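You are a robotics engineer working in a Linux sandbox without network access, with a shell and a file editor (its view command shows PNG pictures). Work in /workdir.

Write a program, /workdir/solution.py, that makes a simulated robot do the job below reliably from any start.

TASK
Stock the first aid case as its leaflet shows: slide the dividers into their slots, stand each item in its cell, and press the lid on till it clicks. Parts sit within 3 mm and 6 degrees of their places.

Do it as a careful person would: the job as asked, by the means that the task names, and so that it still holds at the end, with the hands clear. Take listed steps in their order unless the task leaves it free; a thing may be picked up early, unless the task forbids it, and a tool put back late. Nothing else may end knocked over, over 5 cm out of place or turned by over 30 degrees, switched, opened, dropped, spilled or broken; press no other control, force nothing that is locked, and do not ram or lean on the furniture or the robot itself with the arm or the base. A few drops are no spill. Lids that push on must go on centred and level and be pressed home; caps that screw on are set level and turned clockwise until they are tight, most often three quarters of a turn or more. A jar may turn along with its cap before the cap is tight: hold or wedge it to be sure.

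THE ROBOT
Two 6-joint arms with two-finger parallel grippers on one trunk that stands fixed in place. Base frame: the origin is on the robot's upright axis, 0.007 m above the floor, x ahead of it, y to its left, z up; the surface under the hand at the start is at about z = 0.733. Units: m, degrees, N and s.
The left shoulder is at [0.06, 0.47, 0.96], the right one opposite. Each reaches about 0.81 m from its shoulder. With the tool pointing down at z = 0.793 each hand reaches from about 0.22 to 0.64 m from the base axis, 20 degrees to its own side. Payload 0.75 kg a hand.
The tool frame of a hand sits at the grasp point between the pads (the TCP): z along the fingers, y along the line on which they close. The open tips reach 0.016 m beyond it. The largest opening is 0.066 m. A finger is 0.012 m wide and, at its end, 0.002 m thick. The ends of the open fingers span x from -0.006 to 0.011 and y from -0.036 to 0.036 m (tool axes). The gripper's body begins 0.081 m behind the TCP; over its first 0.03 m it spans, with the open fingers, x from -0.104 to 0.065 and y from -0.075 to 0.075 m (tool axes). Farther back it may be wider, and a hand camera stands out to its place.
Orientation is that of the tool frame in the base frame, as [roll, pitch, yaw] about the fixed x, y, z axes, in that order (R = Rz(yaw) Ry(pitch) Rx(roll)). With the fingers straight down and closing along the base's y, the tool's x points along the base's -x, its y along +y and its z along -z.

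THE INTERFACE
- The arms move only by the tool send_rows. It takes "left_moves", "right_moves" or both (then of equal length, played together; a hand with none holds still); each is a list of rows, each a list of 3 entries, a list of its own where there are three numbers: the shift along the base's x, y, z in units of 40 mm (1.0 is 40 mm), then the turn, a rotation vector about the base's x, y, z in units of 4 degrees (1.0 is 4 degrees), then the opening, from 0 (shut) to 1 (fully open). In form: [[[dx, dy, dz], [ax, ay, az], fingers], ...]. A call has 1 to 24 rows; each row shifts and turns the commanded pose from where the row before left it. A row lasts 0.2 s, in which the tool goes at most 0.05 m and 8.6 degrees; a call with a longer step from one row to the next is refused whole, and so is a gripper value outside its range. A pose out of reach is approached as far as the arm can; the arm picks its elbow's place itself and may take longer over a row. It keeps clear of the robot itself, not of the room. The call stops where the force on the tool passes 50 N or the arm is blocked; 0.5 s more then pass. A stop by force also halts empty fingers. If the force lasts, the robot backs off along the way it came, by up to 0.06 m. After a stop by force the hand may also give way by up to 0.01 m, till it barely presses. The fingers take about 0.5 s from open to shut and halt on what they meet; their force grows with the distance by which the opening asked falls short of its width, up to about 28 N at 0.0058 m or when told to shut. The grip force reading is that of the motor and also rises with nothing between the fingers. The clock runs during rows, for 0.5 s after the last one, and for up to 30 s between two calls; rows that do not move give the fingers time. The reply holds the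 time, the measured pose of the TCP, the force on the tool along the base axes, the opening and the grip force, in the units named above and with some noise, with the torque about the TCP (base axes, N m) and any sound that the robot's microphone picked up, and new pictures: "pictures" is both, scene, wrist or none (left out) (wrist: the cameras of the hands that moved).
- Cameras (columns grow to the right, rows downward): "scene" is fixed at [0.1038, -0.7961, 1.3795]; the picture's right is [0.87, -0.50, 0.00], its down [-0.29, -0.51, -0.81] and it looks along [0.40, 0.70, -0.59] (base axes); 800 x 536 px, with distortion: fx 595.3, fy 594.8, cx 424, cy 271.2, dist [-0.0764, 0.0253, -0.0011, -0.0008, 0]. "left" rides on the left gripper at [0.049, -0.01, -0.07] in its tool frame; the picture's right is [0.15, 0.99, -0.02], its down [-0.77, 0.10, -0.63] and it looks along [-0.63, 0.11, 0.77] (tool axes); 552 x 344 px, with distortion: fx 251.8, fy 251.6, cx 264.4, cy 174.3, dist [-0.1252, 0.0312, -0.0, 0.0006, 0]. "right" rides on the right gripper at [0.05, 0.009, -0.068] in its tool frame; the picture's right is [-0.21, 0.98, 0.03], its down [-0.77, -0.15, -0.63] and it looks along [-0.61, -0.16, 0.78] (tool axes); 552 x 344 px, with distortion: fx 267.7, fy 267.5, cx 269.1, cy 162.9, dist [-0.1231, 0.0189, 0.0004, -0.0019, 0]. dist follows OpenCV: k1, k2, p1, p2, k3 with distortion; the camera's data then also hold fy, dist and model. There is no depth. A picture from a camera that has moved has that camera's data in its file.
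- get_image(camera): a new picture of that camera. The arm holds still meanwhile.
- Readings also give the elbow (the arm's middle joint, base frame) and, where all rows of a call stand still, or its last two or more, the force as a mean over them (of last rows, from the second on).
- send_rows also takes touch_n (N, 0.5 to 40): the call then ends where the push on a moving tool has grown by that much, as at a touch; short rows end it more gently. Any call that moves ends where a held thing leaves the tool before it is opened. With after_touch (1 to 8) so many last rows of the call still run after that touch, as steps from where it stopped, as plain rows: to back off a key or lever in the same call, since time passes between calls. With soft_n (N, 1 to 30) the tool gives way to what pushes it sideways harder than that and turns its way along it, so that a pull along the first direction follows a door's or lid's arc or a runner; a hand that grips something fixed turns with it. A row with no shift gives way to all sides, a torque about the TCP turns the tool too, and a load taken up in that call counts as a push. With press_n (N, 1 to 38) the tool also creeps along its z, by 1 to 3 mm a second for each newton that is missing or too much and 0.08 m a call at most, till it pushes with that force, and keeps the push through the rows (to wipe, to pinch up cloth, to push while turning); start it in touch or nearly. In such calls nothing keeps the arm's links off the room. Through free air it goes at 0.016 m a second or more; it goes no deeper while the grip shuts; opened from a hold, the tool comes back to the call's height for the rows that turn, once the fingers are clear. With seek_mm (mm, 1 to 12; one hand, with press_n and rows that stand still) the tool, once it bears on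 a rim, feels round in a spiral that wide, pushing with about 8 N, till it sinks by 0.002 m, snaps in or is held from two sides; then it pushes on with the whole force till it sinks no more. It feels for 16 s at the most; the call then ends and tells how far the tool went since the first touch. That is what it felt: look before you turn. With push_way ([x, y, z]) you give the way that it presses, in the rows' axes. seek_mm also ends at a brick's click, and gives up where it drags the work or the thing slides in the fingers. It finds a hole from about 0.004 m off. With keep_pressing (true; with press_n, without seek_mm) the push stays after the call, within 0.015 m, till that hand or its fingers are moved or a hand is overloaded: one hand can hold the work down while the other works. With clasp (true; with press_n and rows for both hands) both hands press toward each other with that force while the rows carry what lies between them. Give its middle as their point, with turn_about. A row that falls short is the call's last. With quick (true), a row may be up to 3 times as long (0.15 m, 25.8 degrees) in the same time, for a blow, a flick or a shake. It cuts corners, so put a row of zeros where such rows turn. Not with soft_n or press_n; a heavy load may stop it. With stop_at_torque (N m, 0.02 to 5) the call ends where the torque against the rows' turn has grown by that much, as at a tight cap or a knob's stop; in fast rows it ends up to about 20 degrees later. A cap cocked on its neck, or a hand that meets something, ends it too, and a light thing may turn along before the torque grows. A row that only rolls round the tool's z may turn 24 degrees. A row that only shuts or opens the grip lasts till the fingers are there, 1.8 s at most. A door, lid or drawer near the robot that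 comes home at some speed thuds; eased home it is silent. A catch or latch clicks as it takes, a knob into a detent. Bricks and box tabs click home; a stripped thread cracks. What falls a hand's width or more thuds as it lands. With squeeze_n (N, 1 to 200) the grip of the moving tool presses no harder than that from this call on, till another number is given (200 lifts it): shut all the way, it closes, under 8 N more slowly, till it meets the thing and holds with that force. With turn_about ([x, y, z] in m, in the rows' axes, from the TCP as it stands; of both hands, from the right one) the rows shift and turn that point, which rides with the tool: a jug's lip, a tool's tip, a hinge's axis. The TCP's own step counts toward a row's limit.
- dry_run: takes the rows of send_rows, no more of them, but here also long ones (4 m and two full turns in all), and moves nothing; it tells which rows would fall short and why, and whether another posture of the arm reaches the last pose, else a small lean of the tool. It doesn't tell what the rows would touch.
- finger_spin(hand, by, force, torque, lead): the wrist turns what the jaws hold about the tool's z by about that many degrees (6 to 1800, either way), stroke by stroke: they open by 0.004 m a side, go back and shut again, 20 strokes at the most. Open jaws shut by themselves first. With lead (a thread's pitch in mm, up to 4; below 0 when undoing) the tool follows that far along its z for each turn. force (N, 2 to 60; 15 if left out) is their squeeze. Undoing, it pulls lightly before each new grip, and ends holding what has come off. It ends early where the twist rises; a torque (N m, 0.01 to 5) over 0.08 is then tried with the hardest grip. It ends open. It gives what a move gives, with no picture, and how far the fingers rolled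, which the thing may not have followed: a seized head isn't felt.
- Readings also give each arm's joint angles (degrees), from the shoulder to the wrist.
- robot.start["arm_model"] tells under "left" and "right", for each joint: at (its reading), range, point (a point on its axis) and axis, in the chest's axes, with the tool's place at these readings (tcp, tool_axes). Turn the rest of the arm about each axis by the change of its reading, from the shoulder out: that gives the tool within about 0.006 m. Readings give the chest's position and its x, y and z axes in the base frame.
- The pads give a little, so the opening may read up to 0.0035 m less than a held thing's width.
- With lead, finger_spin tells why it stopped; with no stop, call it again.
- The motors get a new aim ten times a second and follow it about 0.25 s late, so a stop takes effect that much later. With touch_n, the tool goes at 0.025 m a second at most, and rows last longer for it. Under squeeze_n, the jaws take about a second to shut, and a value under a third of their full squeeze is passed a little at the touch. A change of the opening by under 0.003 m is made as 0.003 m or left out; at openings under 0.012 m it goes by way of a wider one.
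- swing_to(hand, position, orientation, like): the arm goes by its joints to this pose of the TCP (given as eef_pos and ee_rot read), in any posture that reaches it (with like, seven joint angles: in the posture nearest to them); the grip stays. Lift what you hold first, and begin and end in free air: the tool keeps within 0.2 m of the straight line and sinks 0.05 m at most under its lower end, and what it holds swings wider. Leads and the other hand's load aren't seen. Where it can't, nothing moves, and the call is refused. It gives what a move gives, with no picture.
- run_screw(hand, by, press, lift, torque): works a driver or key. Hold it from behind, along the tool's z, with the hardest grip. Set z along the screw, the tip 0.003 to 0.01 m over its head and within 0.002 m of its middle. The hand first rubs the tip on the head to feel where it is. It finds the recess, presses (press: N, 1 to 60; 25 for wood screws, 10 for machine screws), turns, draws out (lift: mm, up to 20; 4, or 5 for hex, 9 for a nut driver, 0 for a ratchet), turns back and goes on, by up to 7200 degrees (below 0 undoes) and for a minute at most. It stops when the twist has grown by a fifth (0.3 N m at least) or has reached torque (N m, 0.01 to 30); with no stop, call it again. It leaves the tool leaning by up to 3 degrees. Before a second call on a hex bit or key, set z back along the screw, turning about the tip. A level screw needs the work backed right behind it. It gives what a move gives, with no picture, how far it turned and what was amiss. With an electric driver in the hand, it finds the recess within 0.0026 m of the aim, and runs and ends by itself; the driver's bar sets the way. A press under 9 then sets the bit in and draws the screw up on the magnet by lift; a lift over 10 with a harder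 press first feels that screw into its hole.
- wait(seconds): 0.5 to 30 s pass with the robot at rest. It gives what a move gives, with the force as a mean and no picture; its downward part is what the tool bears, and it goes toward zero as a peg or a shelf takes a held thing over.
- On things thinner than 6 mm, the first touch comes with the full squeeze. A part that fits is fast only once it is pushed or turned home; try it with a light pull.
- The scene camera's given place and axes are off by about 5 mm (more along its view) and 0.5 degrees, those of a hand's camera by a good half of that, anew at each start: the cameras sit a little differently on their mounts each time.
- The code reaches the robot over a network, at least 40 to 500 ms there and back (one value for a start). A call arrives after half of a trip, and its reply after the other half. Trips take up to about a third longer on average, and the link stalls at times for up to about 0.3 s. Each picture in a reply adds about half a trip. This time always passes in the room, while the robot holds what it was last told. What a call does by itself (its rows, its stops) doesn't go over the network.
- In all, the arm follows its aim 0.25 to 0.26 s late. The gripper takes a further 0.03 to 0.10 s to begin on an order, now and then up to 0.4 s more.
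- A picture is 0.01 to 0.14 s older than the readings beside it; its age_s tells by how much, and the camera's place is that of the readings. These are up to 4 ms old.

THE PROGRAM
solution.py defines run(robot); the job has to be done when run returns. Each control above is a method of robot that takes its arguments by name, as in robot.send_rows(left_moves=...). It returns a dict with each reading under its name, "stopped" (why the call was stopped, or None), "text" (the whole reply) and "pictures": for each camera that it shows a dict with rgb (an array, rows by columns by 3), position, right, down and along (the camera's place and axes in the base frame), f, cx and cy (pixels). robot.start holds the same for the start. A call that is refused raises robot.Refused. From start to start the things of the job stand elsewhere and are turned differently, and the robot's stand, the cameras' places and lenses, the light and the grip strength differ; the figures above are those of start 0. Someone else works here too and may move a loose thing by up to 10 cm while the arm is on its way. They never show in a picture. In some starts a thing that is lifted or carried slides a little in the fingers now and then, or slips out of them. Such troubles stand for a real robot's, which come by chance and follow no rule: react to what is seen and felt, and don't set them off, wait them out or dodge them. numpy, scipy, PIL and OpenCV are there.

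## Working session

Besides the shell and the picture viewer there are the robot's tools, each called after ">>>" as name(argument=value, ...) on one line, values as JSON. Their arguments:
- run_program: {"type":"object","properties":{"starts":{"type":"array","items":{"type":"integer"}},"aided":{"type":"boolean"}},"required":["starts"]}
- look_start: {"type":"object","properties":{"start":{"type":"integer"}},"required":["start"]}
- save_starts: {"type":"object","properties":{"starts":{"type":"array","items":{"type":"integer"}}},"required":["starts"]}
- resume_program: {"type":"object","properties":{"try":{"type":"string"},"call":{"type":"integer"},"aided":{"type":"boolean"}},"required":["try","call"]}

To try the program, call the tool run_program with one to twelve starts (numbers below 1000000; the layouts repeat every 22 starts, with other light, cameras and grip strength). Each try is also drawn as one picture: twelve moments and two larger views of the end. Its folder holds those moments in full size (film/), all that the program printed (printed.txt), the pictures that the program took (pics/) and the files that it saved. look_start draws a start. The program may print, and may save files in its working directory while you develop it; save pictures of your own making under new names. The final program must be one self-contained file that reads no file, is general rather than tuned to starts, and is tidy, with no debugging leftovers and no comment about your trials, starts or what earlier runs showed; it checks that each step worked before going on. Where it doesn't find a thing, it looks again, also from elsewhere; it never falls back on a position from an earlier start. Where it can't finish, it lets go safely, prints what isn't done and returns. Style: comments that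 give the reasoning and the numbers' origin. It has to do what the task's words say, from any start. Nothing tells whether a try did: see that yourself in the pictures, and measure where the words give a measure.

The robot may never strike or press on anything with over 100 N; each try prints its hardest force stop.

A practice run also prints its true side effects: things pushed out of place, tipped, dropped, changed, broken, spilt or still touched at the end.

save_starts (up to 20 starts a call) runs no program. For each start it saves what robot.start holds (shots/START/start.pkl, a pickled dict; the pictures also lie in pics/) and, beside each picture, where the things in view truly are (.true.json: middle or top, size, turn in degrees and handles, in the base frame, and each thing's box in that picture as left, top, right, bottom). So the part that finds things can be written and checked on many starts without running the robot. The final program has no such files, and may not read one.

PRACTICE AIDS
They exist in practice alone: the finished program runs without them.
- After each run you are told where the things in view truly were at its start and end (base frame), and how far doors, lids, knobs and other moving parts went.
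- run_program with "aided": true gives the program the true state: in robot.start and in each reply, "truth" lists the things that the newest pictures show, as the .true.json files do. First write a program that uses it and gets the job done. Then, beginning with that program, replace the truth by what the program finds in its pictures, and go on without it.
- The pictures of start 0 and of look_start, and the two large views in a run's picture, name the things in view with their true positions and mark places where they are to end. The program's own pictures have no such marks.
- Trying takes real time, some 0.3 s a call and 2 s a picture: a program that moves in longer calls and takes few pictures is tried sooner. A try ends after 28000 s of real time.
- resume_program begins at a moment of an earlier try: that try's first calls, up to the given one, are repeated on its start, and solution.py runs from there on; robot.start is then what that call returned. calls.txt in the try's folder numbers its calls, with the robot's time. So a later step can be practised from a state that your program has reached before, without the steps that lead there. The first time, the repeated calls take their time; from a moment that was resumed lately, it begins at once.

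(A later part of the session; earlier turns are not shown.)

```bash
cd /workdir && cat src/40_case.py src/42_leaflet.py src/45_plan.py
```

```text
# ----------------------------------------------------------------------------
# The case, which also serves as the target that both arms are calibrated on
# ----------------------------------------------------------------------------

class CaseTracker:
    """Where the case is, and the zeros of the twelve joints that make all views of it agree.

    The case stands level, so it also gives the true vertical and the table's height.
    """

    def __init__(self, arms):
        self.arms = arms
        zeros = np.tile([1, 1, 1.2, 2.2, 2.2, 2.2], 2) * DEG
        self.estimate = Estimate(np.r_[np.zeros(12), 0.5, 0.08, 0.74, -90 * DEG], np.r_[zeros, 1, 1, 8 * MM, 1])
        self.publish()

    @property
    def table(self):
        return self.estimate.mean[14]

    def publish(self):
        self.case = CASE.at(upright(*self.estimate.mean[12:]))
        for arm, zeros in zip(self.arms, self.estimate.mean[:12].reshape(2, 6)):
            arm.zeros = zeros.copy()

    def doubt(self, shift, turn, frame=None):
        """The case may have been moved by so much, from where it was or from this pose."""
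        if frame is not None:
            self.estimate.mean[[12, 13, 15]] = *frame[:2, 3], yaw_of(frame)
        self.estimate.loosen(slice(12, 16), [shift, shift, 0, turn])
        self.publish()

    def match(self, view, guess, others=()):
        """The best fit near the guess. The ribs repeat, so one unit to either side is tried too."""
        fit = Fit(guess, [view], others, ANYHOW, (8, 6, 4, 2))
        while True:
            beside = [Fit(guess.at(fit.thing.frame @ pose((side * PITCH * MM, 0, 0))), [view], others, ANYHOW, (3, 2))
                      for side in (-1, 1)]
            best = max(beside, key=lambda fit: fit.quality)
            if best.quality < fit.quality + 0.005:
                return fit
            fit = best

    def search(self, view, middle, half_width, yaws, others=()):
        """The best fit anywhere in a square; an arm not yet calibrated sees it higher or lower."""
        scan = Scan([view], middle, half_width)
        guesses = [guess for height in self.table + np.array([-14, 0, 14]) * MM
                   for guess in scan.candidates(self.case.at(pose((0, 0, height))), yaws, 2)]
        fits = [Fit(guess, [view], others, ANYHOW, (6, 4, 2)) for guess in guesses]
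        return fits and self.match(view, max(fits, key=lambda fit: fit.quality * fit.count ** 0.5).thing, others)

    def absorb(self, view, fit):
        """Takes in a sighting, and returns by how many standard deviations it was unexpected."""
        tool, jacobian = view.arm.chain.forward(view.angles + view.arm.zeros)
        lever = np.eye(6)
        lever[:3, 3:] = np.cross(np.eye(3), self.case.place - tool[:3, 3]).T
        terms = np.zeros((6, 16))
        first = 6 * self.arms.index(view.arm)
        terms[:, first:first + 6] = -lever @ jacobian
        terms[[0, 1, 2, 5], [12, 13, 14, 15]] = 1
        noise = fit.covariance + lever @ np.diag(spread(0.5 * MM, 0.15 * DEG) ** 2) @ lever.T
        miss = step_to(self.case.frame, fit.thing.frame)
        surprise = self.estimate.surprise(terms, miss, noise)
        self.estimate.update(terms, miss, noise)
        self.publish()
        view.refresh()
        return surprise


# ----------------------------------------------------------------------------
# The leaflet
# ----------------------------------------------------------------------------

def seat_at(row, units):
    """The pose, in the case, of a part whose middle is so many units from the row's left end."""
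    return pose(np.array([(units - UNITS / 2) * PITCH, row * ROW, FLOOR]) * MM)


def read_drawing(view, leaflet):
    """The dividers and the items, each with its seat, from the drawing; None if it isn't clear.

    The items fill both rows from end to end, so the order is sought whose colours fit best.
    """
    def shade(xs, ys):
        points = np.stack(np.meshgrid(xs, ys, 0.0), -1)[:, :, 0] * PANEL_SCALE
        rgb, shown = view.rectified(carry(leaflet.frame @ PANEL, points))
        return rgb[shown > 0.9].mean(0) if shown.mean() > 0.7 else np.full(3, np.nan)

    light = shade(np.linspace(-0.12, 0.12, 60), np.linspace(-0.06, 0.06, 30))
    lengths = {item.name: int(np.ceil(item.size[0] / MM / PITCH)) for item in ITEMS}

    @functools.lru_cache(maxsize=None)
    def cell(item, filled):
        row, first = (FAR, NEAR)[filled // UNITS], filled % UNITS
        last = first + lengths[item.name]
        seat, steps = seat_at(row, (first + last) / 2), np.linspace(-0.31, 0.31, 9)
        ink = shade(seat[0, 3] + steps * item.size[0], seat[1, 3] + steps * item.size[1]) / light
        misfit = np.sum((ink - INKS[item.colour]) ** 2) if last <= UNITS else np.inf
        return misfit, ((item, seat),) + ((DIVIDER, seat_at(row, last)),) * (last < UNITS)

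    @functools.lru_cache(maxsize=None)
    def best(items, filled):
        orders = [(cell(item, filled), best(items - {item}, filled + lengths[item.name])) for item in items]
        return min(((one[0] + rest[0], one[1] + rest[1]) for one, rest in orders),
                   key=lambda order: order[0], default=(0, ()))

    misfit, seats = best(frozenset(ITEMS), 0)
    note('leaflet misfit %.3f' % misfit)  #DEV
    return sorted(seats, key=lambda entry: entry[0] is not DIVIDER) if misfit < 0.3 else None


# ----------------------------------------------------------------------------
# Planning: what the hand would touch, how to hold a part, and where to put the case
# ----------------------------------------------------------------------------

class Terrain:
    """The heights of all that stands on the table. The hand comes from above, so that is enough."""

    CORNER, CELLS = np.array([0.0, -0.85]), (640, 1130)
    MARGINS = GRID * np.array([1, 2, 4, 8, 16])

    def __init__(self, ground, things):
        heights = np.full(self.CELLS, ground, np.float32)
        for window, tops in map(self.patch, things):
            heights[window] = np.maximum(heights[window], tops)
        self.bare, self.levels = heights <= np.float32(ground), []
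        for growth in np.diff(self.MARGINS, prepend=0):
            disc = cv2.getStructuringElement(cv2.MORPH_ELLIPSE, (2 * round(growth / GRID) + 1,) * 2)
            heights = cv2.dilate(heights, disc) + np.float32(growth)
            self.levels.append(heights.ravel())

    @classmethod
    def cells(cls, points):
        return np.clip(((points[..., :2] - cls.CORNER) / GRID + 0.5).astype(int), 0, np.subtract(cls.CELLS, 1))

    @classmethod
    @functools.lru_cache(maxsize=64)
    def patch(cls, thing):
        cells = cls.cells(carry(thing.frame, thing.corners))
        window = tuple(map(slice, cells.min(0), cells.max(0) + 1))
        places = np.moveaxis(np.mgrid[window], 0, -1) * GRID + cls.CORNER - thing.place[:2]
        rays = unit(np.dstack([places, np.full(places.shape[:2], -1000)]).reshape(-1, 3))
        eye = thing.place + 1000 * UP
        return window, (eye[2] - cast([thing], eye, rays)[0]).reshape(places.shape[:2])

    def distances(self):
        return (ndimage.distance_transform_edt(self.bare) - ndimage.distance_transform_edt(~self.bare)) * GRID

    def room(self, frames, points):
        """For each frame, how far these points of it are from all things, as seen from above."""
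        cells = self.cells(points @ frames[:, :2, :3].swapaxes(1, 2) + frames[:, None, :2, 3])
        return self.distances[cells[..., 0], cells[..., 1]].min(1)

    def clearance(self, frames, points):
        """For each frame, the widest of the margins by which all these points of it stay clear."""
        frames = np.reshape(frames, (-1, 4, 4)).astype(np.float32)
        moved = (points.astype(np.float32) @ frames[:, :3, :3].swapaxes(1, 2) + frames[:, None, :3, 3]).reshape(-1, 3)
        cells, near = self.cells(moved) @ [self.CELLS[1], 1], np.arange(len(moved))
        out = np.full(len(frames), self.MARGINS[-1])
        for heights, less in zip(self.levels[::-1], [*self.MARGINS[-2::-1], 0]):
            near = near[moved[near, 2] < heights[cells[near]]]
            out[near // len(points)] = less
        return out


def effort(arm, tools):
    """How awkward each pose of the tool is; infinite out of reach. Upright holds are the surest."""
    lean, sideways = np.arctan2(-tools[..., 2, 0], -tools[..., 2, 2]), np.arcsin(np.clip(tools[..., 2, 1], -1, 1))
    out = np.full(lean.shape, np.inf)
    fair = (np.abs(lean) < 53 * DEG) & (np.abs(sideways) < 35 * DEG)
    if fair.any():
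        slack, roll = arm.chain.slack(tools[fair]), arm.chain.angles(tools[fair])[:, 5]
        out[fair] = np.where(slack > 0, np.exp(-np.abs(slack) / (6 * DEG)) + 0.3 * (roll / np.pi) ** 2, np.inf)
    return out + (lean / (40 * DEG)) ** 2 + (sideways / (20 * DEG)) ** 2


Move = collections.namedtuple('Move', 'cost arm thing grip opening goal')
PLAY = 11 * MM      # by which the fingers are wider apart than what they go round


def plan_move(arm, thing, goals, terrain):
    """The easiest grip that both takes the thing where it is and puts it at one of the goals."""
    ends = [thing.frame @ thing.turns, (np.reshape(goals, (-1, 1, 4, 4)) @ thing.turns).reshape(-1, 4, 4)]
    tools = [frames[:, None] @ thing.grips for frames in ends]
    costs = [effort(arm, poses) for poses in tools]
    openings = np.minimum(thing.widths + PLAY, OPEN)
    for poses, cost in zip(tools, costs):
        usable = np.isfinite(cost) & np.isfinite(costs[0].min(0) + costs[1].min(0))
        for opening in np.unique(openings):
            chosen = usable & (openings == opening)
            with np.errstate(divide='ignore'):
                cost[chosen] += 2 * MM / terrain.clearance(poses[chosen], arm.skin(opening))
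    totals = costs[0].min(0) + costs[1].min(0) + thing.drawbacks
    best = totals.argmin()
    origin, goal = (frames[cost[:, best].argmin()] for frames, cost in zip(ends, costs))
    return Move(totals[best], arm, thing.at(origin), thing.grips[best], openings[best], goal)


def part_way(origin, goals, share):
    """Upright poses that lie by this share on the way from the origin to each goal."""
    yaws = yaw_of(origin) + share * wrap(np.arctan2(goals[..., 1, 0], goals[..., 0, 0]) - yaw_of(origin))
    out = origin + share * (goals - origin)
    out[..., :3, :3] = Rotation.from_rotvec(yaws[..., None] * UP).as_matrix()
    return out


def plan_station(case, tasks, terrain, borders):
    """Where to slide the case so that the tasks (arm, part, seat) are easiest; None if it may stay.

    The shoulders are so far apart that the far slots are mostly out of the right arm's reach.
    """
    steps = np.arange(-0.24, 0.25, 0.012)
    frames = np.array([upright(*case.place, yaw_of(case.frame) + turn) for turn in np.arange(-30, 91, 6) * DEG])
    frames = frames[:, None].repeat(len(steps) ** 2, 1)
    frames[..., :2, 3] += list(itertools.product(steps, steps))
    frames = frames.reshape(-1, 4, 4)
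    rim = np.array([(x, y, 0) for x in np.linspace(-0.128, 0.128, 21) for y in np.linspace(-0.067, 0.067, 11)
                    if abs(x) > 0.127 or abs(y) > 0.066])

    def overhang(points):
        moved = points @ frames[:, :2, :3].swapaxes(1, 2) + frames[:, None, :2, 3]
        return (moved @ borders[:, :2].T + borders[:, 2]).max((1, 2))

    frames = frames[overhang(np.zeros((1, 3))) < -0.055]       # its weight stays well over the table
    # A touch on their tray topples the dividers, so the way has to lead away from whatever is near.
    first = terrain.room(case.frame[None], rim)[0]
    for share in np.linspace(1, 0.1, 10):
        frames = frames[terrain.room(part_way(case.frame, frames, share), rim) >= min(first + (60 * share - 5) * MM, 16 * MM)]
    costs = (12 * MM / terrain.room(frames, rim)) ** 2 + (np.maximum(overhang(rim), 0) / 0.05) ** 2
    costs += 2 * np.linalg.norm(frames[:, :3, 3] - case.place, axis=1)
    frames, costs = np.r_[[case.frame], frames], np.r_[-0.6, costs]     # a small gain isn't worth a move
    efforts = [least_effort(frames, *task) for task in tasks]
    costs += np.mean(efforts, 0) + np.max(efforts, 0)
    return frames[costs.argmin()] if costs.argmin() else None


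def least_effort(frames, arm, part, seat):
    """For each of these poses of the case, the effort of the easiest grip on the seated part."""
    grips = part.grips[part.plain]
    tools = (seat @ part.turns[::len(part.turns) // 2, None] @ grips).reshape(-1, 4, 4)
    return effort(arm, frames[:, None] @ tools).min(1)
```

```bash
cd /workdir && cat src/50_bench.py
```

```text
# ----------------------------------------------------------------------------
# What is known of the table, and the looking that it takes
# ----------------------------------------------------------------------------

class Stuck(Exception):
    """The job can't be finished."""


class Mishap(Stuck):
    """A step went wrong, but may be tried again."""


# Ways to look at a place: slant from the vertical, bearing from the shoulder's, and roll (degrees).
SIGHTS = np.array(list(itertools.product(range(5, 66, 10), range(-75, 76, 15), range(-60, 61, 15))))
ALL_ROUND = [(20, 0, 0), (45, -40, 40), (30, -30, -50), (45, 40, -40), (30, 30, 50)]
FROM_ABOVE = [(5, 0, 0), (25, -45, 15), (25, 45, -15)]
TRAY_FLOOR = 4 * MM
NUDGED = np.diag([4 * MM, 4 * MM, 2 * MM, 0.5 * DEG, 0.5 * DEG, 3 * DEG])
SHIFTED = np.diag([10 * MM, 10 * MM, 3 * MM, 0, 0, 10 * DEG])


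class Bench:
    def __init__(self, robot):
        self.left, self.right = self.arms = [Arm(robot, side) for side in ('left', 'right')]
        self.tracker = CaseTracker(self.arms)
        self.unseen = [UNSEEN.at(self.case.frame)]
        self.trays, self.leaflet = [], []
        self.loose = []         # parts that have been found and aren't in their seats
        self.seated = []        # parts in their seats, with their poses in the case
        self.at_work = list(self.arms)

    @property
    def case(self):
        return self.tracker.case

    @property
    def contents(self):
        return [part.at(self.case.frame @ part.frame) for part in self.seated]

    @property
    def surroundings(self):
        return [*self.trays, *self.leaflet, *self.loose]

    def terrain(self, without=None):
        things = [self.case, *self.contents, *self.surroundings, *self.unseen]
        return Terrain(self.tracker.table, [thing for thing in things if thing is not without])

    def park(self, arm, **options):
        self.at_work.remove(arm)
        arm.move(arm.chain.within_reach(raised(arm.tool, max(0, self.tracker.table + 0.2 - arm.tool[2, 3]))),
                 arm.home, **options)

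    def travel(self, arm, goal, **options):
        """Goes up, across at the least height that clears everything, and down. One arm works at a time."""
        for other in set(self.at_work) - {arm}:
            self.park(other)
        self.at_work = [arm]
        terrain, skin = self.terrain(), arm.skin(max(arm.gap, arm.opening))
        for height in max(arm.tool[2, 3], goal[2, 3]) + np.arange(0, 0.2, 0.015):
            ends = [arm.chain.within_reach(raised(end, height - end[2, 3])) for end in (arm.tool, goal)]
            if terrain.clearance(arm.chain.line(*ends, 0.012), skin).min() > 0.02:
                break
        corners = [corner for corner, end in zip(ends, (arm.tool, goal)) if corner[2, 3] > end[2, 3] + MM]
        if not arm.move(*corners, goal, **options):
            raise Mishap(f'the {arm.side} arm was stopped on its way: {arm.reply["stopped"]}')

    def look(self, arm, place, distance, sight):
        """A view of the place, taken as nearly in the given way as the arm can."""
        axis = unit(TIP / 2 - arm.mount[:3, 3])         # the line of sight between the fingers
        plumb = pose(turn=unit(np.cross(UP, DOWN @ axis)) * np.arccos(axis[2]))[:3, :3] @ DOWN
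        bearing = np.arctan2(*(place - arm.chain.shoulder)[1::-1])
        slant, turn, roll = SIGHTS.T * DEG
        tools = np.tile(np.eye(4), (5, len(SIGHTS), 1, 1))
        tools[..., :3, :3] = Rotation.from_euler('ZYZ', np.c_[bearing + turn, -slant, roll]).as_matrix() @ plumb
        stretches = np.array([[1], [1.15], [1.3], [1.55], [1.9]])
        aims = arm.mount[:3, 3] + axis * stretches * distance
        tools[..., :3, 3] = place - np.einsum('knij,kj->kni', tools[..., :3, :3], aims)
        costs = np.sum(((SIGHTS - sight) / [20, 45, 45]) ** 2, 1) + ((stretches - 1) / 0.3) ** 2
        fair = arm.chain.slack(tools) > 2 * DEG
        tools = tools[fair][np.argsort(costs[fair])]
        terrain, skin = self.terrain(), arm.skin(OPEN)
        for tool in tools:
            if terrain.clearance(tool, skin)[0] > 0.02:
                arm.opening = OPEN
                self.travel(arm, tool, pictures='wrist')
                return arm.view()
        return None

    def looks(self, arm, place, distance, sights):
        return (view for sight in sights if (view := self.look(arm, place, distance, sight)))

    def sight_case(self, view, held=(), wide=0.0):
        """The case's pose as this view has it, or None. With `wide` it is sought so far around."""
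        others = [*self.contents, *self.loose, *held]
        fit = self.tracker.match(view, self.case, others) if wide else Fit(self.case, [view], others, ANYHOW, (8, 6, 4, 2))
        if fit.support < 0.66 and wide:
            yaws = yaw_of(self.case.frame) + np.arange(-45, 46, 3) * DEG
            fit = self.tracker.search(view, self.case.place, 0.15 + wide, yaws, others) or fit
        show('case', fit)  #DEV
        if fit.support < (0.6 if wide else 0.53) or fit.count < 80:
            return None
        surprise = self.tracker.absorb(view, fit)
        fit = Fit(self.case, [view], others, NUDGED, (4, 3, 2))
        note('   surprise %.1f' % surprise, brief(fit.thing.frame), 's%.2f' % fit.support)  #DEV
        return fit.thing.frame

    def calibrate(self, arm):
        """Finds the camera's mount and white, and the joints' zeros, in views of the case all round."""
        views, whites = [], []
        mounted = False
        for distance, sight in zip([0.36] + [0.26] * 10, ALL_ROUND[:1] + ALL_ROUND * 2):
            view = self.look(arm, self.case.middle, distance if views else 0.36, sight)
            if view and (mounted := mounted or arm.find_mount([view])) and self.sight_case(view, wide=0.18) is not None:
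                views.append(view)
                rgb = covered(view, self.case)['white'] * arm.white
                rgb = rgb[rgb.max(1) < 248]
                rgb = rgb[rgb.sum(1) >= np.median(rgb.sum(1))]
                whites.append(np.median(rgb / rgb.mean(1, keepdims=True), 0))
                arm.white = np.median(whites, 0)
                self.unseen = [UNSEEN.at(self.case.frame)]
                if len(views) > len(ALL_ROUND):
                    for view in views:
                        view.refresh()
                    return views
        raise Stuck(f'the case is not to be seen from the {arm.side} hand')

    def spot(self, thing, views, place, half_width):
        """The best fit of a big thing that stands on the table, turned about as the case is."""
        yaws = yaw_of(self.case.frame) + np.arange(-40, 41, 2) * DEG
        guesses = Scan(views, place, half_width).candidates(thing.at(pose(self.tracker.table * UP)), yaws, 4)
        fit = max((Fit(guess, views, (), ON_TABLE, (12, 8, 4, 3)) for guess in guesses), key=lambda fit: fit.support)
        show(thing.name, fit)  #DEV
        return fit

    def read_leaflet(self, views):
        place = carry(self.case.frame, [0, 0.2, 0.05])
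        for sight in ((55, 0, 0), (55, -30, 0), (45, 30, 0)):
            views += self.looks(self.right, place, 0.3, [sight])
            fit = self.spot(LEAFLET, views, place, 0.34)
            if fit.support > 0.7:
                self.leaflet = [fit.thing]
                break
        for leaflet, arm in itertools.product(self.leaflet, self.arms[::-1]):
            for view in self.looks(arm, (leaflet.frame @ PANEL)[:3, 3], 0.2, [(55, 0, 0), (45, arm.sign * 30, 0)]):
                fit = Fit(leaflet, [view], (), np.diag(spread(3 * MM, 0.5 * DEG)), (6, 3, 2))
                show('panel', fit)  #DEV
                if seats := read_drawing(view, fit.thing):
                    return seats
        raise Stuck('the leaflet cannot be read')

    def recognise(self, parts, views, place, half_width):
        """Adds those of the parts that the views show to the loose ones, and returns the others."""
        scan, missing, fits = Scan(views, place, half_width), list(parts), []
        known = [self.case, *self.contents, *self.loose]
        for part, count in collections.Counter(parts).items():
            standing = part.at(pose((self.tracker.table + TRAY_FLOOR) * UP))
            for guess in scan.candidates(standing, np.arange(0, 360 / len(part.turns), 5 if len(part.turns) == 2 else 15) * DEG, count + 4):
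                fits.append((part, Fit(guess, views, known, SHIFTED, (5, 4, 3, 2))))
        for part, fit in sorted(fits, key=lambda entry: -entry[1].quality):
            known = [self.case, *self.contents, *self.loose]
            inner = fit.thing.inner_points
            if part in missing and all(np.mean(other.distance(inner) < 2 * MM) < 0.2 for other in known):
                fit = Fit(fit.thing, views, known, SHIFTED, (3, 2))
                show(part.name, fit, save=False)  #DEV
                if fit.support > 0.45 and fit.colouring > 0.3:
                    missing.remove(part)
                    self.loose.append(fit.thing)
        show_all(views, self.loose)  #DEV
        return missing

    def survey(self):
        """Finds everything, and returns the parts with their seats in the order of the work."""
        for arm in self.arms:
            self.park(arm)
        self.calibrate(self.left)
        seats = self.read_leaflet(self.calibrate(self.right))
        for arm, parts in ((self.right, [DIVIDER] * 8 + [LID]), (self.left, ITEMS)):
            place = carry(self.case.frame, [-arm.sign * 0.31, -0.05, 0])
            views = list(self.looks(arm, place, 0.38, FROM_ABOVE[:1]))
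            tray = self.spot(TRAYS[arm.side], views, place, 0.32).thing
            place = tray.place
            views += self.looks(arm, carry(tray.frame, [0, -tray.size[1] / 5, 0]), 0.3, FROM_ABOVE)
            self.trays.append(self.spot(TRAYS[arm.side], views, place, 0.28).thing)
            missing = self.recognise(parts, views, place, 0.26)
            note('missing', [part.name for part in missing])  #DEV
        self.unseen = []
        # The trays stand on the table, so all that lies between them is table too.
        corners = np.concatenate([carry(thing.frame, thing.corners) for thing in (*self.trays, self.case)])
        self.borders = ConvexHull(corners[:, :2]).equations
        return seats

    def search(self, part, near):
        """Looks for one more of this part: first near the place, then all over the table."""
        spots = [near] + [tray.place for tray in self.trays]
        for place in spots:
            arm = min(self.arms, key=lambda arm: np.linalg.norm(place - arm.chain.shoulder))
            views = list(self.looks(arm, place, 0.26, FROM_ABOVE))
            if views and not self.recognise([part], views, place, 0.22):
                return
        raise Stuck(f'the {part.name} is not to be found')
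```

```bash
cd /workdir && cat src/60_job.py tail_dev.py; cat sm.py ev.py replay.py ed.py
```

```text
# ----------------------------------------------------------------------------
# The job
# ----------------------------------------------------------------------------

IN_HAND = np.array([2 * MM, 0.3 * MM, 2 * MM, 1.5 * DEG, 3 * DEG, 0.7 * DEG])     # about the fingers' ends
LID_SEAT = pose((0, 0, 27 * MM))


class Job(Bench):
    steps = ()

    def find_case(self, arm):
        for looker in (other for other in (arm, *self.arms) if not other.held):
            for view in self.looks(looker, self.case.middle, 0.28, FROM_ABOVE):
                if self.sight_case(view, wide=0.15) is not None:
                    return
        raise Stuck('the case is not to be seen')

    def bring_case(self, tasks):
        """Slides the case to where the tasks are easy."""
        for _ in range(4):
            station = plan_station(self.case, tasks, Terrain(0, self.surroundings), self.borders)
            if station is None:
                return
            terrain = self.terrain(without=self.case)
            for share in (1, 0.7, 0.4):
                goal = part_way(self.case.frame, station, share)
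                move = min((plan_move(arm, self.case, goal, terrain) for arm in self.arms), key=lambda move: move.cost)
                if np.isfinite(move.cost):
                    break
            else:
                return
            arm, start = move.arm, self.case.frame
            grip = inverse(start) @ move.thing.frame @ move.grip
            note('slide', arm.side, brief(start), brief(goal), 'grip', grip[:3, 3] / MM, 'cost %.1f' % move.cost)  #DEV
            arm.opening = move.opening
            self.travel(arm, raised(start @ grip, 0.04), pictures='wrist')
            self.tracker.doubt(2 * MM, 1 * DEG)
            seen = self.sight_case(arm.view())
            if seen is not None:
                arm.move(raised(seen @ grip, 0.03), seen @ grip, pace=0.012)
                arm.grip(0, squeeze_n=CASE.squeeze)
                note('   gap', arm.gap)  #DEV
                arm.follow([part_way(seen, goal, share) @ grip for share in np.linspace(0, 1, 23)], free=False)
                arm.grip(move.opening)
                self.tracker.doubt(0.03, 20 * DEG, arm.tool @ inverse(grip))
                arm.move(raised(arm.tool, 0.045), pace=0.015)
            self.find_case(arm)
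            note('   now', brief(self.case.frame))  #DEV

    def take(self, part, goal):
        """Picks up the handiest part of this kind, in a grip that suits the goal."""
        things = [thing for thing in self.loose if thing.name == part.name]
        moves = [(plan_move(arm, thing, goal, terrain), thing) for thing in things
                 for terrain in [self.terrain(without=thing)] for arm in self.arms]
        move, thing = min(moves, key=lambda entry: entry[0].cost)
        if np.isinf(move.cost):
            raise Stuck(f'no grip takes the {part.name} to its place')
        arm, tool = move.arm, move.thing.frame @ move.grip
        note('take', part.name, arm.side, brief(move.thing.frame), 'cost %.1f' % move.cost, 'tip', carry(move.grip, TIP) / MM, 'axis', move.grip[:3, 2] * 100)  #DEV
        rise = carry(thing.frame, thing.corners)[:, 2].max() - carry(tool, TIP)[2] + 24 * MM
        arm.opening = OPEN
        aside = np.sign(arm.mount[1, 3]) * (OPEN - move.opening) / 2
        terrain, skin = self.terrain(), arm.skin(OPEN)
        peeks = [raised(tool @ pose((30 * MM, aside, -back * MM)), up * MM) for up in range(0, 100, 10) for back in (60, 90)]
        self.travel(arm, next((peek for peek in peeks if terrain.clearance(peek, skin)[0] > 0.01), peeks[-1]), pictures='wrist')
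        self.loose.remove(thing)
        self.last_seen = thing.place
        fit = Fit(move.thing, [arm.view()], [self.case, *self.contents, *self.loose], NUDGED, (12, 8, 5, 3, 2))
        show('before', fit)  #DEV
        note('   shift', mmdeg(step_to(move.thing.frame, fit.thing.frame)))  #DEV
        if fit.support < 0.5:
            raise Mishap(f'the {part.name} is not where it was')
        tool = fit.thing.frame @ move.grip
        arm.opening = move.opening
        arm.move(raised(tool, max(rise, arm.tool[2, 3] - tool[2, 3])), pace=0.02)
        arm.move(raised(tool, rise - 16 * MM), pace=0.012)
        arm.settle(raised(tool, rise - 16 * MM), 2 * MM, 4 * MM)
        if not arm.feel(tool):
            arm.move(raised(tool, rise), free=False)
            raise Mishap(f'the fingers met something at the {part.name}')
        arm.settle(tool, 2 * MM)
        arm.grip(0, squeeze_n=part.squeeze)
        note('   gap %.1f' % (arm.gap / MM), arm.reply[arm.side + '_gripper_force'])  #DEV
        arm.held = part.at(pose((inverse(arm.tool) @ tool)[:3, 3] * [1, 0, 1]) @ inverse(move.grip))
        arm.move(raised(tool, 0.04), pace=0.012)
        if arm.gap < 0.4 * part.widths.min():
            raise Mishap(f'the {part.name} was missed')
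        return arm, inverse(goal) @ move.goal

    def sight_held(self, view):
        """Measures how the part sits in the fingers, and returns it."""
        arm = view.arm
        guess, axes = arm.held.at(view.tool @ arm.held.frame), view.tool[:3, :3]
        freedom = linalg.block_diag(axes, axes)
        freedom[:3, 3:] = np.cross(axes.T, guess.place - carry(view.tool, TIP)).T
        fits = [Fit(guess, [view], (), freedom * IN_HAND, (4, 3, 2), (x, 0, 0.6 * x, 0, turn, 0))
                for x in (0, -0.6, 0.6) for turn in (0, -0.7, 0.7)]
        fits.append(Fit(guess, [view], (), freedom * IN_HAND, (14, 10, 6, 4, 2)))
        fit = max(fits, key=lambda fit: fit.support)
        show('held', fit)  #DEV
        note('   in hand', mmdeg(step_to(np.eye(4), inverse(guess.frame) @ fit.thing.frame)), [round(f.support * 100) for f in fits])  #DEV
        if fit.support > 0.5:
            arm.held = arm.held.at(inverse(view.tool) @ fit.thing.frame)
        return arm.held.at(view.tool @ arm.held.frame)

    def vantage(self, arm, tool):
        """A pose near this one, turned alike, from which much of the case shows past the hand and its load."""
        steps = np.linspace(-1, 1, 7) * (0.09 + arm.held.size[1] * 0.6)
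        shifts = np.array(list(itertools.product(steps, steps, (0.012, 0.05))))
        tools = np.array([pose(shift) @ tool for shift in shifts])
        usable = (arm.chain.slack(tools) > 0) & (self.terrain().clearance(tools, arm.skin(arm.gap)) > 0.01)
        view, best = copy.copy(arm.last_view), (np.inf, raised(tool, 0.012))
        view.gap = arm.gap
        for cost, tool in sorted(zip(np.sum((shifts[usable] / 0.15) ** 2, 1), tools[usable]), key=lambda entry: entry[0]):
            if cost + 0.2 < best[0]:
                view.refresh(tool)
                outline = Outline(view, self.case, [*self.contents, arm.held.at(tool @ arm.held.frame)])
                best = min(best, (cost + 150 / (outline.count + 1), tool), key=lambda entry: entry[0])
        return best[1]

    def hover(self, arm, target):
        """Brings the held part to this pose in the case, and returns the case's pose as seen from there."""
        self.travel(arm, self.vantage(arm, self.case.frame @ target @ inverse(arm.held.frame)), pictures='wrist')
        view = arm.view()
        self.tracker.doubt(2 * MM, 1 * DEG)
        case = self.sight_case(view, [self.sight_held(view)])
        if case is None:
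            note('CASE NOT SEEN')  #DEV
            self.find_case(self.arms[arm is self.left])
            case = self.case.frame
        tool = case @ target @ inverse(arm.held.frame)
        self.travel(arm, tool, pace=0.02, pictures='wrist')
        view = arm.view()
        part = self.sight_held(view)
        fit = Fit(CASE.at(case), [view], [*self.contents, part], NUDGED * [0.4, 0.4, 0.5, 0.4, 0.4, 0.15], (4, 3, 2))
        show('near', fit)  #DEV
        compare(part, fit.thing.frame)  #DEV
        return fit.thing.frame if fit.support > 0.5 else case

    def slide_in(self, arm, seat):
        """A divider has 0.6 mm of play lengthwise and no lead-in, which is less than the arm errs.

        So it goes in by one corner, is drawn against that end of the slot, and is then set level.
        """
        toward = -np.sign(inverse(arm.held.frame)[1, 0])        # the way that the hand leans

        def tilted(angle, inward, upward):
            corner = np.array([0, -toward * DIVIDER.size[1] / 2, 0])
            shift = np.array([0, toward * (inward - 0.65), RIM - FLOOR + upward]) * MM
            return seat @ pose(corner + shift, (toward * angle * DEG, 0, 0)) @ pose(-corner)

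        def sunk():
            return RIM * MM - carry(inverse(case) @ arm.tool @ arm.held.frame, DIVIDER.corners)[:, 2].min()

        for inward in (2.7, 4, 1.5, 2.7, 5):
            case = self.hover(arm, tilted(8, inward, 9))
            tools = [case @ tilted(*step) @ inverse(arm.held.frame) for step in (
                (8, inward, 4), (8, inward, -9), (7, inward - 4, -12), (0, inward - 4.5, -16), (0, 0, -31))]
            arm.move(tools[0], pace=0.01)
            arm.settle(tools[0], 1.5 * MM, 4 * MM)
            arm.move(tools[1], pace=0.006, free=False)
            note('   corner %.1f' % (sunk() / MM), mmdeg(step_to(tools[1], arm.tool)))  #DEV
            if sunk() > 3 * MM:
                arm.move(*tools[2:4], pace=0.004, free=False)
                note('   half %.1f' % (sunk() / MM), mmdeg(step_to(tools[3], arm.tool)))  #DEV
                if sunk() > 9 * MM:
                    arm.move(tools[4], pace=0.008, free=False)
                    note('   down %.1f' % (sunk() / MM), mmdeg(step_to(tools[4], arm.tool)))  #DEV
                    return
            arm.move(raised(arm.tool, sunk() + 15 * MM), pace=0.008, free=False)
        raise Stuck('the divider does not go into its slot')

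    def stand_in(self, arm, seat):
        for _ in range(3):
            tool = self.hover(arm, raised(seat, 80 * MM)) @ seat @ inverse(arm.held.frame)
            arm.move(raised(tool, 76 * MM), pace=0.012)
            if all(arm.feel(raised(tool, height * MM)) for height in (54, 35, 19, 1.5)):
                arm.settle(raised(tool, 1.5 * MM), 1 * MM, 2 * MM)
                return
            arm.move(raised(tool, 90 * MM), pace=0.012, free=False)
        raise Stuck(f'the {arm.held.name} does not go into its cell')

    def put_on(self, arm, seat):
        def tilted(share, outward, upward):
            corner = np.array([0.128, 0.067, 0])
            return seat @ pose(corner + np.array([outward, outward, 9 + upward]) * MM, share * DEG * np.array([-3, 1.6, 0])) @ pose(-corner)

        case = self.hover(arm, raised(seat, 62 * MM))
        tools = [case @ tilted(*step) @ inverse(arm.held.frame) for step in (
            (0, 0, 48), (0, 0, 25), (1, 2.5, 5), (1, 2.5, -10), (1, -1.5, -11), (0, -1, -11), (0, 0, -13))]
        arm.move(tools[0], pace=0.012)
        for tool in tools[1:]:
            arm.feel(tool, pace=0.005)
            note('   lid', mmdeg(step_to(np.eye(4), inverse(case @ seat) @ arm.tool @ arm.held.frame)), arm.reply[arm.side + '_force'])  #DEV
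        for _ in range(2):
            arm.play([], free=False, rest=12, press_n=36, push_way=[0, 0, -1], pictures='both')
            note('   press', mmdeg(step_to(np.eye(4), inverse(case @ seat) @ arm.tool @ arm.held.frame)), arm.reply[arm.side + '_force'])  #DEV
        arm.rebase()
        arm.play([], free=False, rest=3)
        note('   rest', mmdeg(step_to(np.eye(4), inverse(case @ seat) @ arm.tool @ arm.held.frame)), arm.reply[arm.side + '_force'])  #DEV

    def let_go(self, arm, seat):
        """Opens, draws back, and tells whether the part sits well."""
        part, arm.held = arm.held, None
        arm.grip(min(arm.gap + PLAY, OPEN))
        arm.move(raised(arm.tool, 0.035), pace=0.01)
        self.seated.append(part.at(seat))
        view = self.look(arm, self.contents[-1].middle, 0.2, (25, 30, -30))
        self.seated.pop()
        self.tracker.doubt(3 * MM, 2 * DEG)
        case = self.sight_case(view, [part.at(self.case.frame @ seat)])
        if case is None:
            raise Stuck('the case is lost')
        fit = Fit(part.at(case @ seat), [view], [CASE.at(case), *self.contents], np.diag([3 * MM, 3 * MM, 0.7 * MM, DEG, DEG, 3 * DEG]), (6, 4, 3, 2))
        show('after', fit)  #DEV
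        note('   SEAT', part.name, mmdeg(step_to(np.eye(4), inverse(case @ seat) @ fit.thing.frame)), 's%.2f' % fit.support)  #DEV
        compare(fit.thing, case)  #DEV
        self.seated.append(part.at(seat))
        return True

    def stock(self, part, seat):
        for _ in range(3):
            try:
                if not any(thing.name == part.name for thing in self.loose):
                    self.search(part, self.last_seen)
                arm, turn = self.take(part, self.case.frame @ seat)
                {DIVIDER: self.slide_in, LID: self.put_on}.get(part, self.stand_in)(arm, seat @ turn)
                if self.let_go(arm, seat):
                    return
            except Mishap as mishap:
                note('MISHAP', mishap)  #DEV
                for arm in self.at_work:
                    arm.held = None
        raise Stuck(f'the {part.name} would not go into its place')

    def work(self):
        if not self.steps:  #DEV
            self.steps = self.survey() + [(LID, LID_SEAT)]
        self.last_seen = self.trays[1].place
        while self.steps:
            checkpoint(self)  #DEV
            part, seat = self.steps[0]
            part = SAME(part)  #DEV
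            if len(self.steps) == 19:
                self.bring_case([(self.right, part, seat) for part, seat in self.steps[:8]])
            if len(self.steps) == 11:
                self.bring_case([(self.left, part, seat) for part, seat in self.steps[:-1]] + [(self.right, LID, LID_SEAT)])
            self.stock(part, seat)
            del self.steps[0]
        checkpoint(self)  #DEV


def run(robot):
    job = Job(robot)
    job = restore(job, robot)  #DEV
    try:
        job.work()
    except Stuck as trouble:
        print(f'Not done: {trouble}.')
    for arm in list(job.at_work):
        job.park(arm)


# ---- development only ----
import os, pickle, time, traceback
np.set_printoptions(precision=1, suppress=True, linewidth=220)
class Dev:
    calls = 0; shots = 0; log = None; truth = {}; t = 0; pics = 0; fits = []
def note(*a):
    Dev.log = Dev.log or open('log.txt', 'w')
    print('%3d' % Dev.calls, *a, file=Dev.log, flush=True)
def brief(F):
    return '(%.1f %.1f %.1f y%.1f t%.1f)' % (*F[:3, 3] / MM, yaw_of(F) / DEG, tilt_of(F) / DEG)
def mmdeg(step):
    return step / spread(MM, DEG)
def overlay(view, things, others=()):
    im = cv2.resize(view.raw[..., ::-1].copy(), None, fx=1.5, fy=1.5, interpolation=cv2.INTER_CUBIC)
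    for t in things:
        o = Outline(view, t, [x for x in [*things, *others] if x is not t])
        for u in (o.pixels if o.count else []): cv2.circle(im, tuple(np.round((u + .5) * 1.5 - .5).astype(int).tolist()), 1, (0, 255, 0) if t.colour in ('orange', 'red', 'pink') else (0, 0, 255), -1)
    return im
def show(tag, fit, save=True):
    note('   fit', tag, brief(fit.thing.frame), 's%.2f c%.2f n%d' % (fit.support, fit.colouring, fit.count))
    for v in fit.views:
        if not hasattr(v, 'png'): v.png = cv2.imencode('.png', v.raw)[1]
    Dev.fits.append(dict(call=Dev.calls, tag=tag, name=fit.thing.name, frame=fit.thing.frame, guess=fit.guess, support=fit.support, others=[(t.name, t.frame) for t in fit.others], truth=Dev.truth,
        views=[dict(png=v.png, side=v.arm.side, white=v.arm.white, mount=v.arm.mount, tool=v.tool, gap=v.gap, focal=v.focal, centre=v.centre, distortion=v.distortion) for v in fit.views]))
    if save:
        for v in fit.views[-2:]:
            Dev.shots += 1; cv2.imwrite('d%03d_%03d_%s.jpg' % (Dev.calls, Dev.shots, tag.split()[0]), overlay(v, [fit.thing], fit.others))
def show_all(views, things):
    for v in views:
        Dev.shots += 1; cv2.imwrite('d%03d_%03d_all.jpg' % (Dev.calls, Dev.shots), overlay(v, things))
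class Saver(pickle.Pickler):
    def persistent_id(self, o):
        if isinstance(o, Tap): return 'robot'
        if isinstance(o, type) and globals().get(o.__name__) is o: return o.__name__
        return SHARED.get(id(o))
SHARED = {id(getattr(p, k) if k else p): (i, k) for i, p in enumerate([CASE, DIVIDER, LID, *ITEMS]) for k in ('', 'solids', 'grips', 'widths', 'drawbacks')}
SAME = lambda part: part
def checkpoint(job):
    note('CHECKPOINT', len(job.steps), 'cpu %.0f' % time.process_time())
    Saver(open('state%d.pkl' % Dev.calls, 'wb')).dump(job)
    if len(job.steps) <= STOP_AT: raise Stuck('stop')
STOP_AT = int(open('/workdir/stop_at.txt').read())
def restore(job, robot):
    if robot.start['t'] < .5: return job
    import glob
    for folder, call in (l.split() for l in open('/workdir/resume.txt')):
        class Loader(pickle.Unpickler):
            def persistent_load(self, k):
                if k == 'robot': return robot
                if isinstance(k, str): return globals()[k]
                p = [CASE, DIVIDER, LID, *ITEMS][k[0]]
                return getattr(p, k[1]) if k[1] else p
        old = Loader(open(f'/workdir/runs/{folder}/state{call}.pkl', 'rb')).load()
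        if all(np.linalg.norm(a.reading[:3, 3] - b.reading[:3, 3]) < .004 for a, b in zip(old.arms, job.arms)):
            Dev.calls = int(call); note('restored', folder, call); return old
    raise RuntimeError('no state')
def truth_report():
    T = Dev.truth; c = [t for t in T if t['name'] == 'first aid case']
    if not c: return
    F = upright(*c[0]['centre'][:2], c[0]['foot_top_z'][0], c[0]['yaw'] * DEG); s = ''
    for t in T:
        p = carry(inverse(F), t['centre']) / MM
        if t is not c[0] and abs(p[0]) < 135 and abs(p[1]) < 75: s += ' %s%s/%s' % (t['name'][:3], p.round().astype(int), t.get('tilt'))
    note('   truth', brief(F), s)
def compare(thing, seen):
    T = Dev.truth; c = [t for t in T if t['name'] == 'first aid case']
    mine = carry(inverse(seen), thing.middle) / MM; rel = inverse(seen) @ thing.frame
    if not c: return
    F = upright(*c[0]['centre'][:2], c[0]['foot_top_z'][0], c[0]['yaw'] * DEG)
    if abs(wrap(yaw_of(F) - yaw_of(seen))) > 2: F = F @ upright(0, 0, 0, np.pi)
    t = min((t for t in T if t is not c[0]), key=lambda t: np.linalg.norm(carry(inverse(F), t['centre']) / MM - mine), default=None)
    if t: note('   truth', t['name'], carry(inverse(F), t['centre']) / MM, 'tilt', t.get('tilt'), 'yaw %.0f' % wrap(t.get('yaw', 0) - yaw_of(F) / DEG, 180), 'mine', mine, 'tilt %.1f yaw %.1f' % (tilt_of(rel) / DEG, wrap(yaw_of(rel) / DEG, 180)))
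class Tap:
    def __init__(self, robot):
        self.robot, self.start, self.Refused, self.replies = robot, robot.start, robot.Refused, []
    def __getattr__(self, name):
        def call(**k):
            r = getattr(self.robot, name)(**k); Dev.calls += 1
            c = dict(r); c['pictures'] = {n: {**p, 'rgb': cv2.imencode('.png', np.asarray(p['rgb']))[1]} for n, p in (r.get('pictures') or {}).items()}
            self.replies.append((name, k, c))
            if r.get('stopped'): note('STOPPED', r['stopped'])
            extra = [l for l in r.get('text', '').split('\n') if not l.startswith(('t:', 'left', 'right', 'chest', 'truth'))]
            if extra: note('TEXT', ' / '.join(extra)[:300])
            if 'truth' in r and r['truth']: Dev.truth = r['truth']
            return r
        return call
plain_run = run
def run(robot):
    tap = Tap(robot)
    try:
        plain_run(tap)
    except Exception:
        note(traceback.format_exc()); print(traceback.format_exc()[-600:])
    if type(robot).__name__ != 'Replay':
        pickle.dump((robot.start, tap.replies), open('replies.pkl', 'wb')); pickle.dump(Dev.fits, open('fits.pkl', 'wb'))
    print('calls', Dev.calls, 'cpu %.0f' % time.process_time())
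"""short digest of tries' logs"""
import sys, re, glob
for pat in sys.argv[1:]:
  for f in sorted(glob.glob(f'/workdir/runs/{pat}*/log.txt'), key=lambda f: int(f.split('start')[1].split('/')[0])):
    print('==', f.split('/')[-2]); line = ''
    for l in open(f):
        w = l.split(); t = re.sub(r'\s+', ' ', l.strip()).replace('[ ', '[')
        if len(w) < 2: continue
        k = w[1]
        if k == 'take':
            print(line); m = re.match(r'(\d+) take (.*) (left|right) .* cost (\S+) .*axis \[(.*)\]', t); import math
            line = '%s %s %s c%s L%.0f' % (m[1], m[2][:9], m[3][0], m[4], math.degrees(math.acos(min(1, -float(m[5].split()[2]) / 100))))
        elif k == 'fit' and w[2] in ('before', 'held', 'case', 'near') and line: line += ' %s%s' % (w[2][0], w[-3][3:]) + ('/' + w[-1][1:] if w[2] in ('case', 'near') else '')
        elif k in ('corner', 'half'): line += ' %s' % w[2]
        elif k == 'SEAT': line += ' SEAT' + t[t.index('['):]
        elif k in ('MISHAP', 'TEXT', 'STOPPED', 'CASE', 'slide', 'lid', 'press', 'rest') or k == 'missing' and w[2] != '[]' or 'Error' in l: print(line) if line else 0; line = ''; print('  ' + t[:200])
    print(line)
"""ev.py FOLDER: calls in which a thing that isn't near a hand's grip moved (aided tries)"""
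import sys, pickle, numpy as np
from scipy.optimize import linear_sum_assignment as lsa
for fo in sys.argv[1:]:
    start, R = pickle.load(open(f'/workdir/runs/{fo}/replies.pkl', 'rb')); last = start['truth']; prev = start
    for i, (_, k, r) in enumerate(R, 1):
        T = r.get('truth') or last
        for name in {t['name'] for t in T}:
            A, B = ([t for t in X if t['name'] == name] for X in (last, T))
            if not A: continue
            D = np.array([[np.linalg.norm(np.subtract(a['centre'], b['centre'])) for b in B] for a in A])
            for a, b in zip(*lsa(D ** .5)):
                held = any(np.linalg.norm(np.subtract(B[b]['centre'], r[s + '_eef_pos'])) < .04 and np.linalg.norm(np.subtract(A[a]['centre'], prev[s + '_eef_pos'])) < .04 for s in ('left', 'right'))
                if D[a, b] > .0035 and not held: print(fo, i, name, A[a]['centre'], '->', B[b]['centre'], B[b].get('tilt'))
        last, prev = T, r
"""replay.py FOLDER [code]: reruns a try's own solution.py (plus extra code) on its recorded replies, in /tmp/replay"""
import sys, os, pickle, cv2
folder = '/workdir/runs/' + sys.argv[1]; extra = open(sys.argv[2]).read() if sys.argv[2:] else ''
start, replies = pickle.load(open(folder + '/replies.pkl', 'rb')); it = iter(replies)
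class Replay:
    Refused = RuntimeError
    def send_rows(self, **k):
        r = dict(next(it)[2]); r['pictures'] = {n: {**p, 'rgb': cv2.imdecode(p['rgb'], 1)} for n, p in r['pictures'].items()}; return r
Replay.start = start
os.makedirs('/tmp/replay', exist_ok=True); os.chdir('/tmp/replay')
g = {'__name__': 'sol'}; exec(compile(open(folder + '/solution.py').read() + extra, 'sol', 'exec'), g); g['STOP_AT'] = -1
g['run'](Replay())
def sub(path, old, new):
    s = open(path).read(); assert s.count(old) == 1, (path, old[:50], s.count(old)); open(path, 'w').write(s.replace(old, new))
def between(path, a, b, new):
    s = open(path).read(); i = s.index(a); j = s.index(b, i + 1) if b else len(s); open(path, 'w').write(s[:i] + new + s[j:])
```

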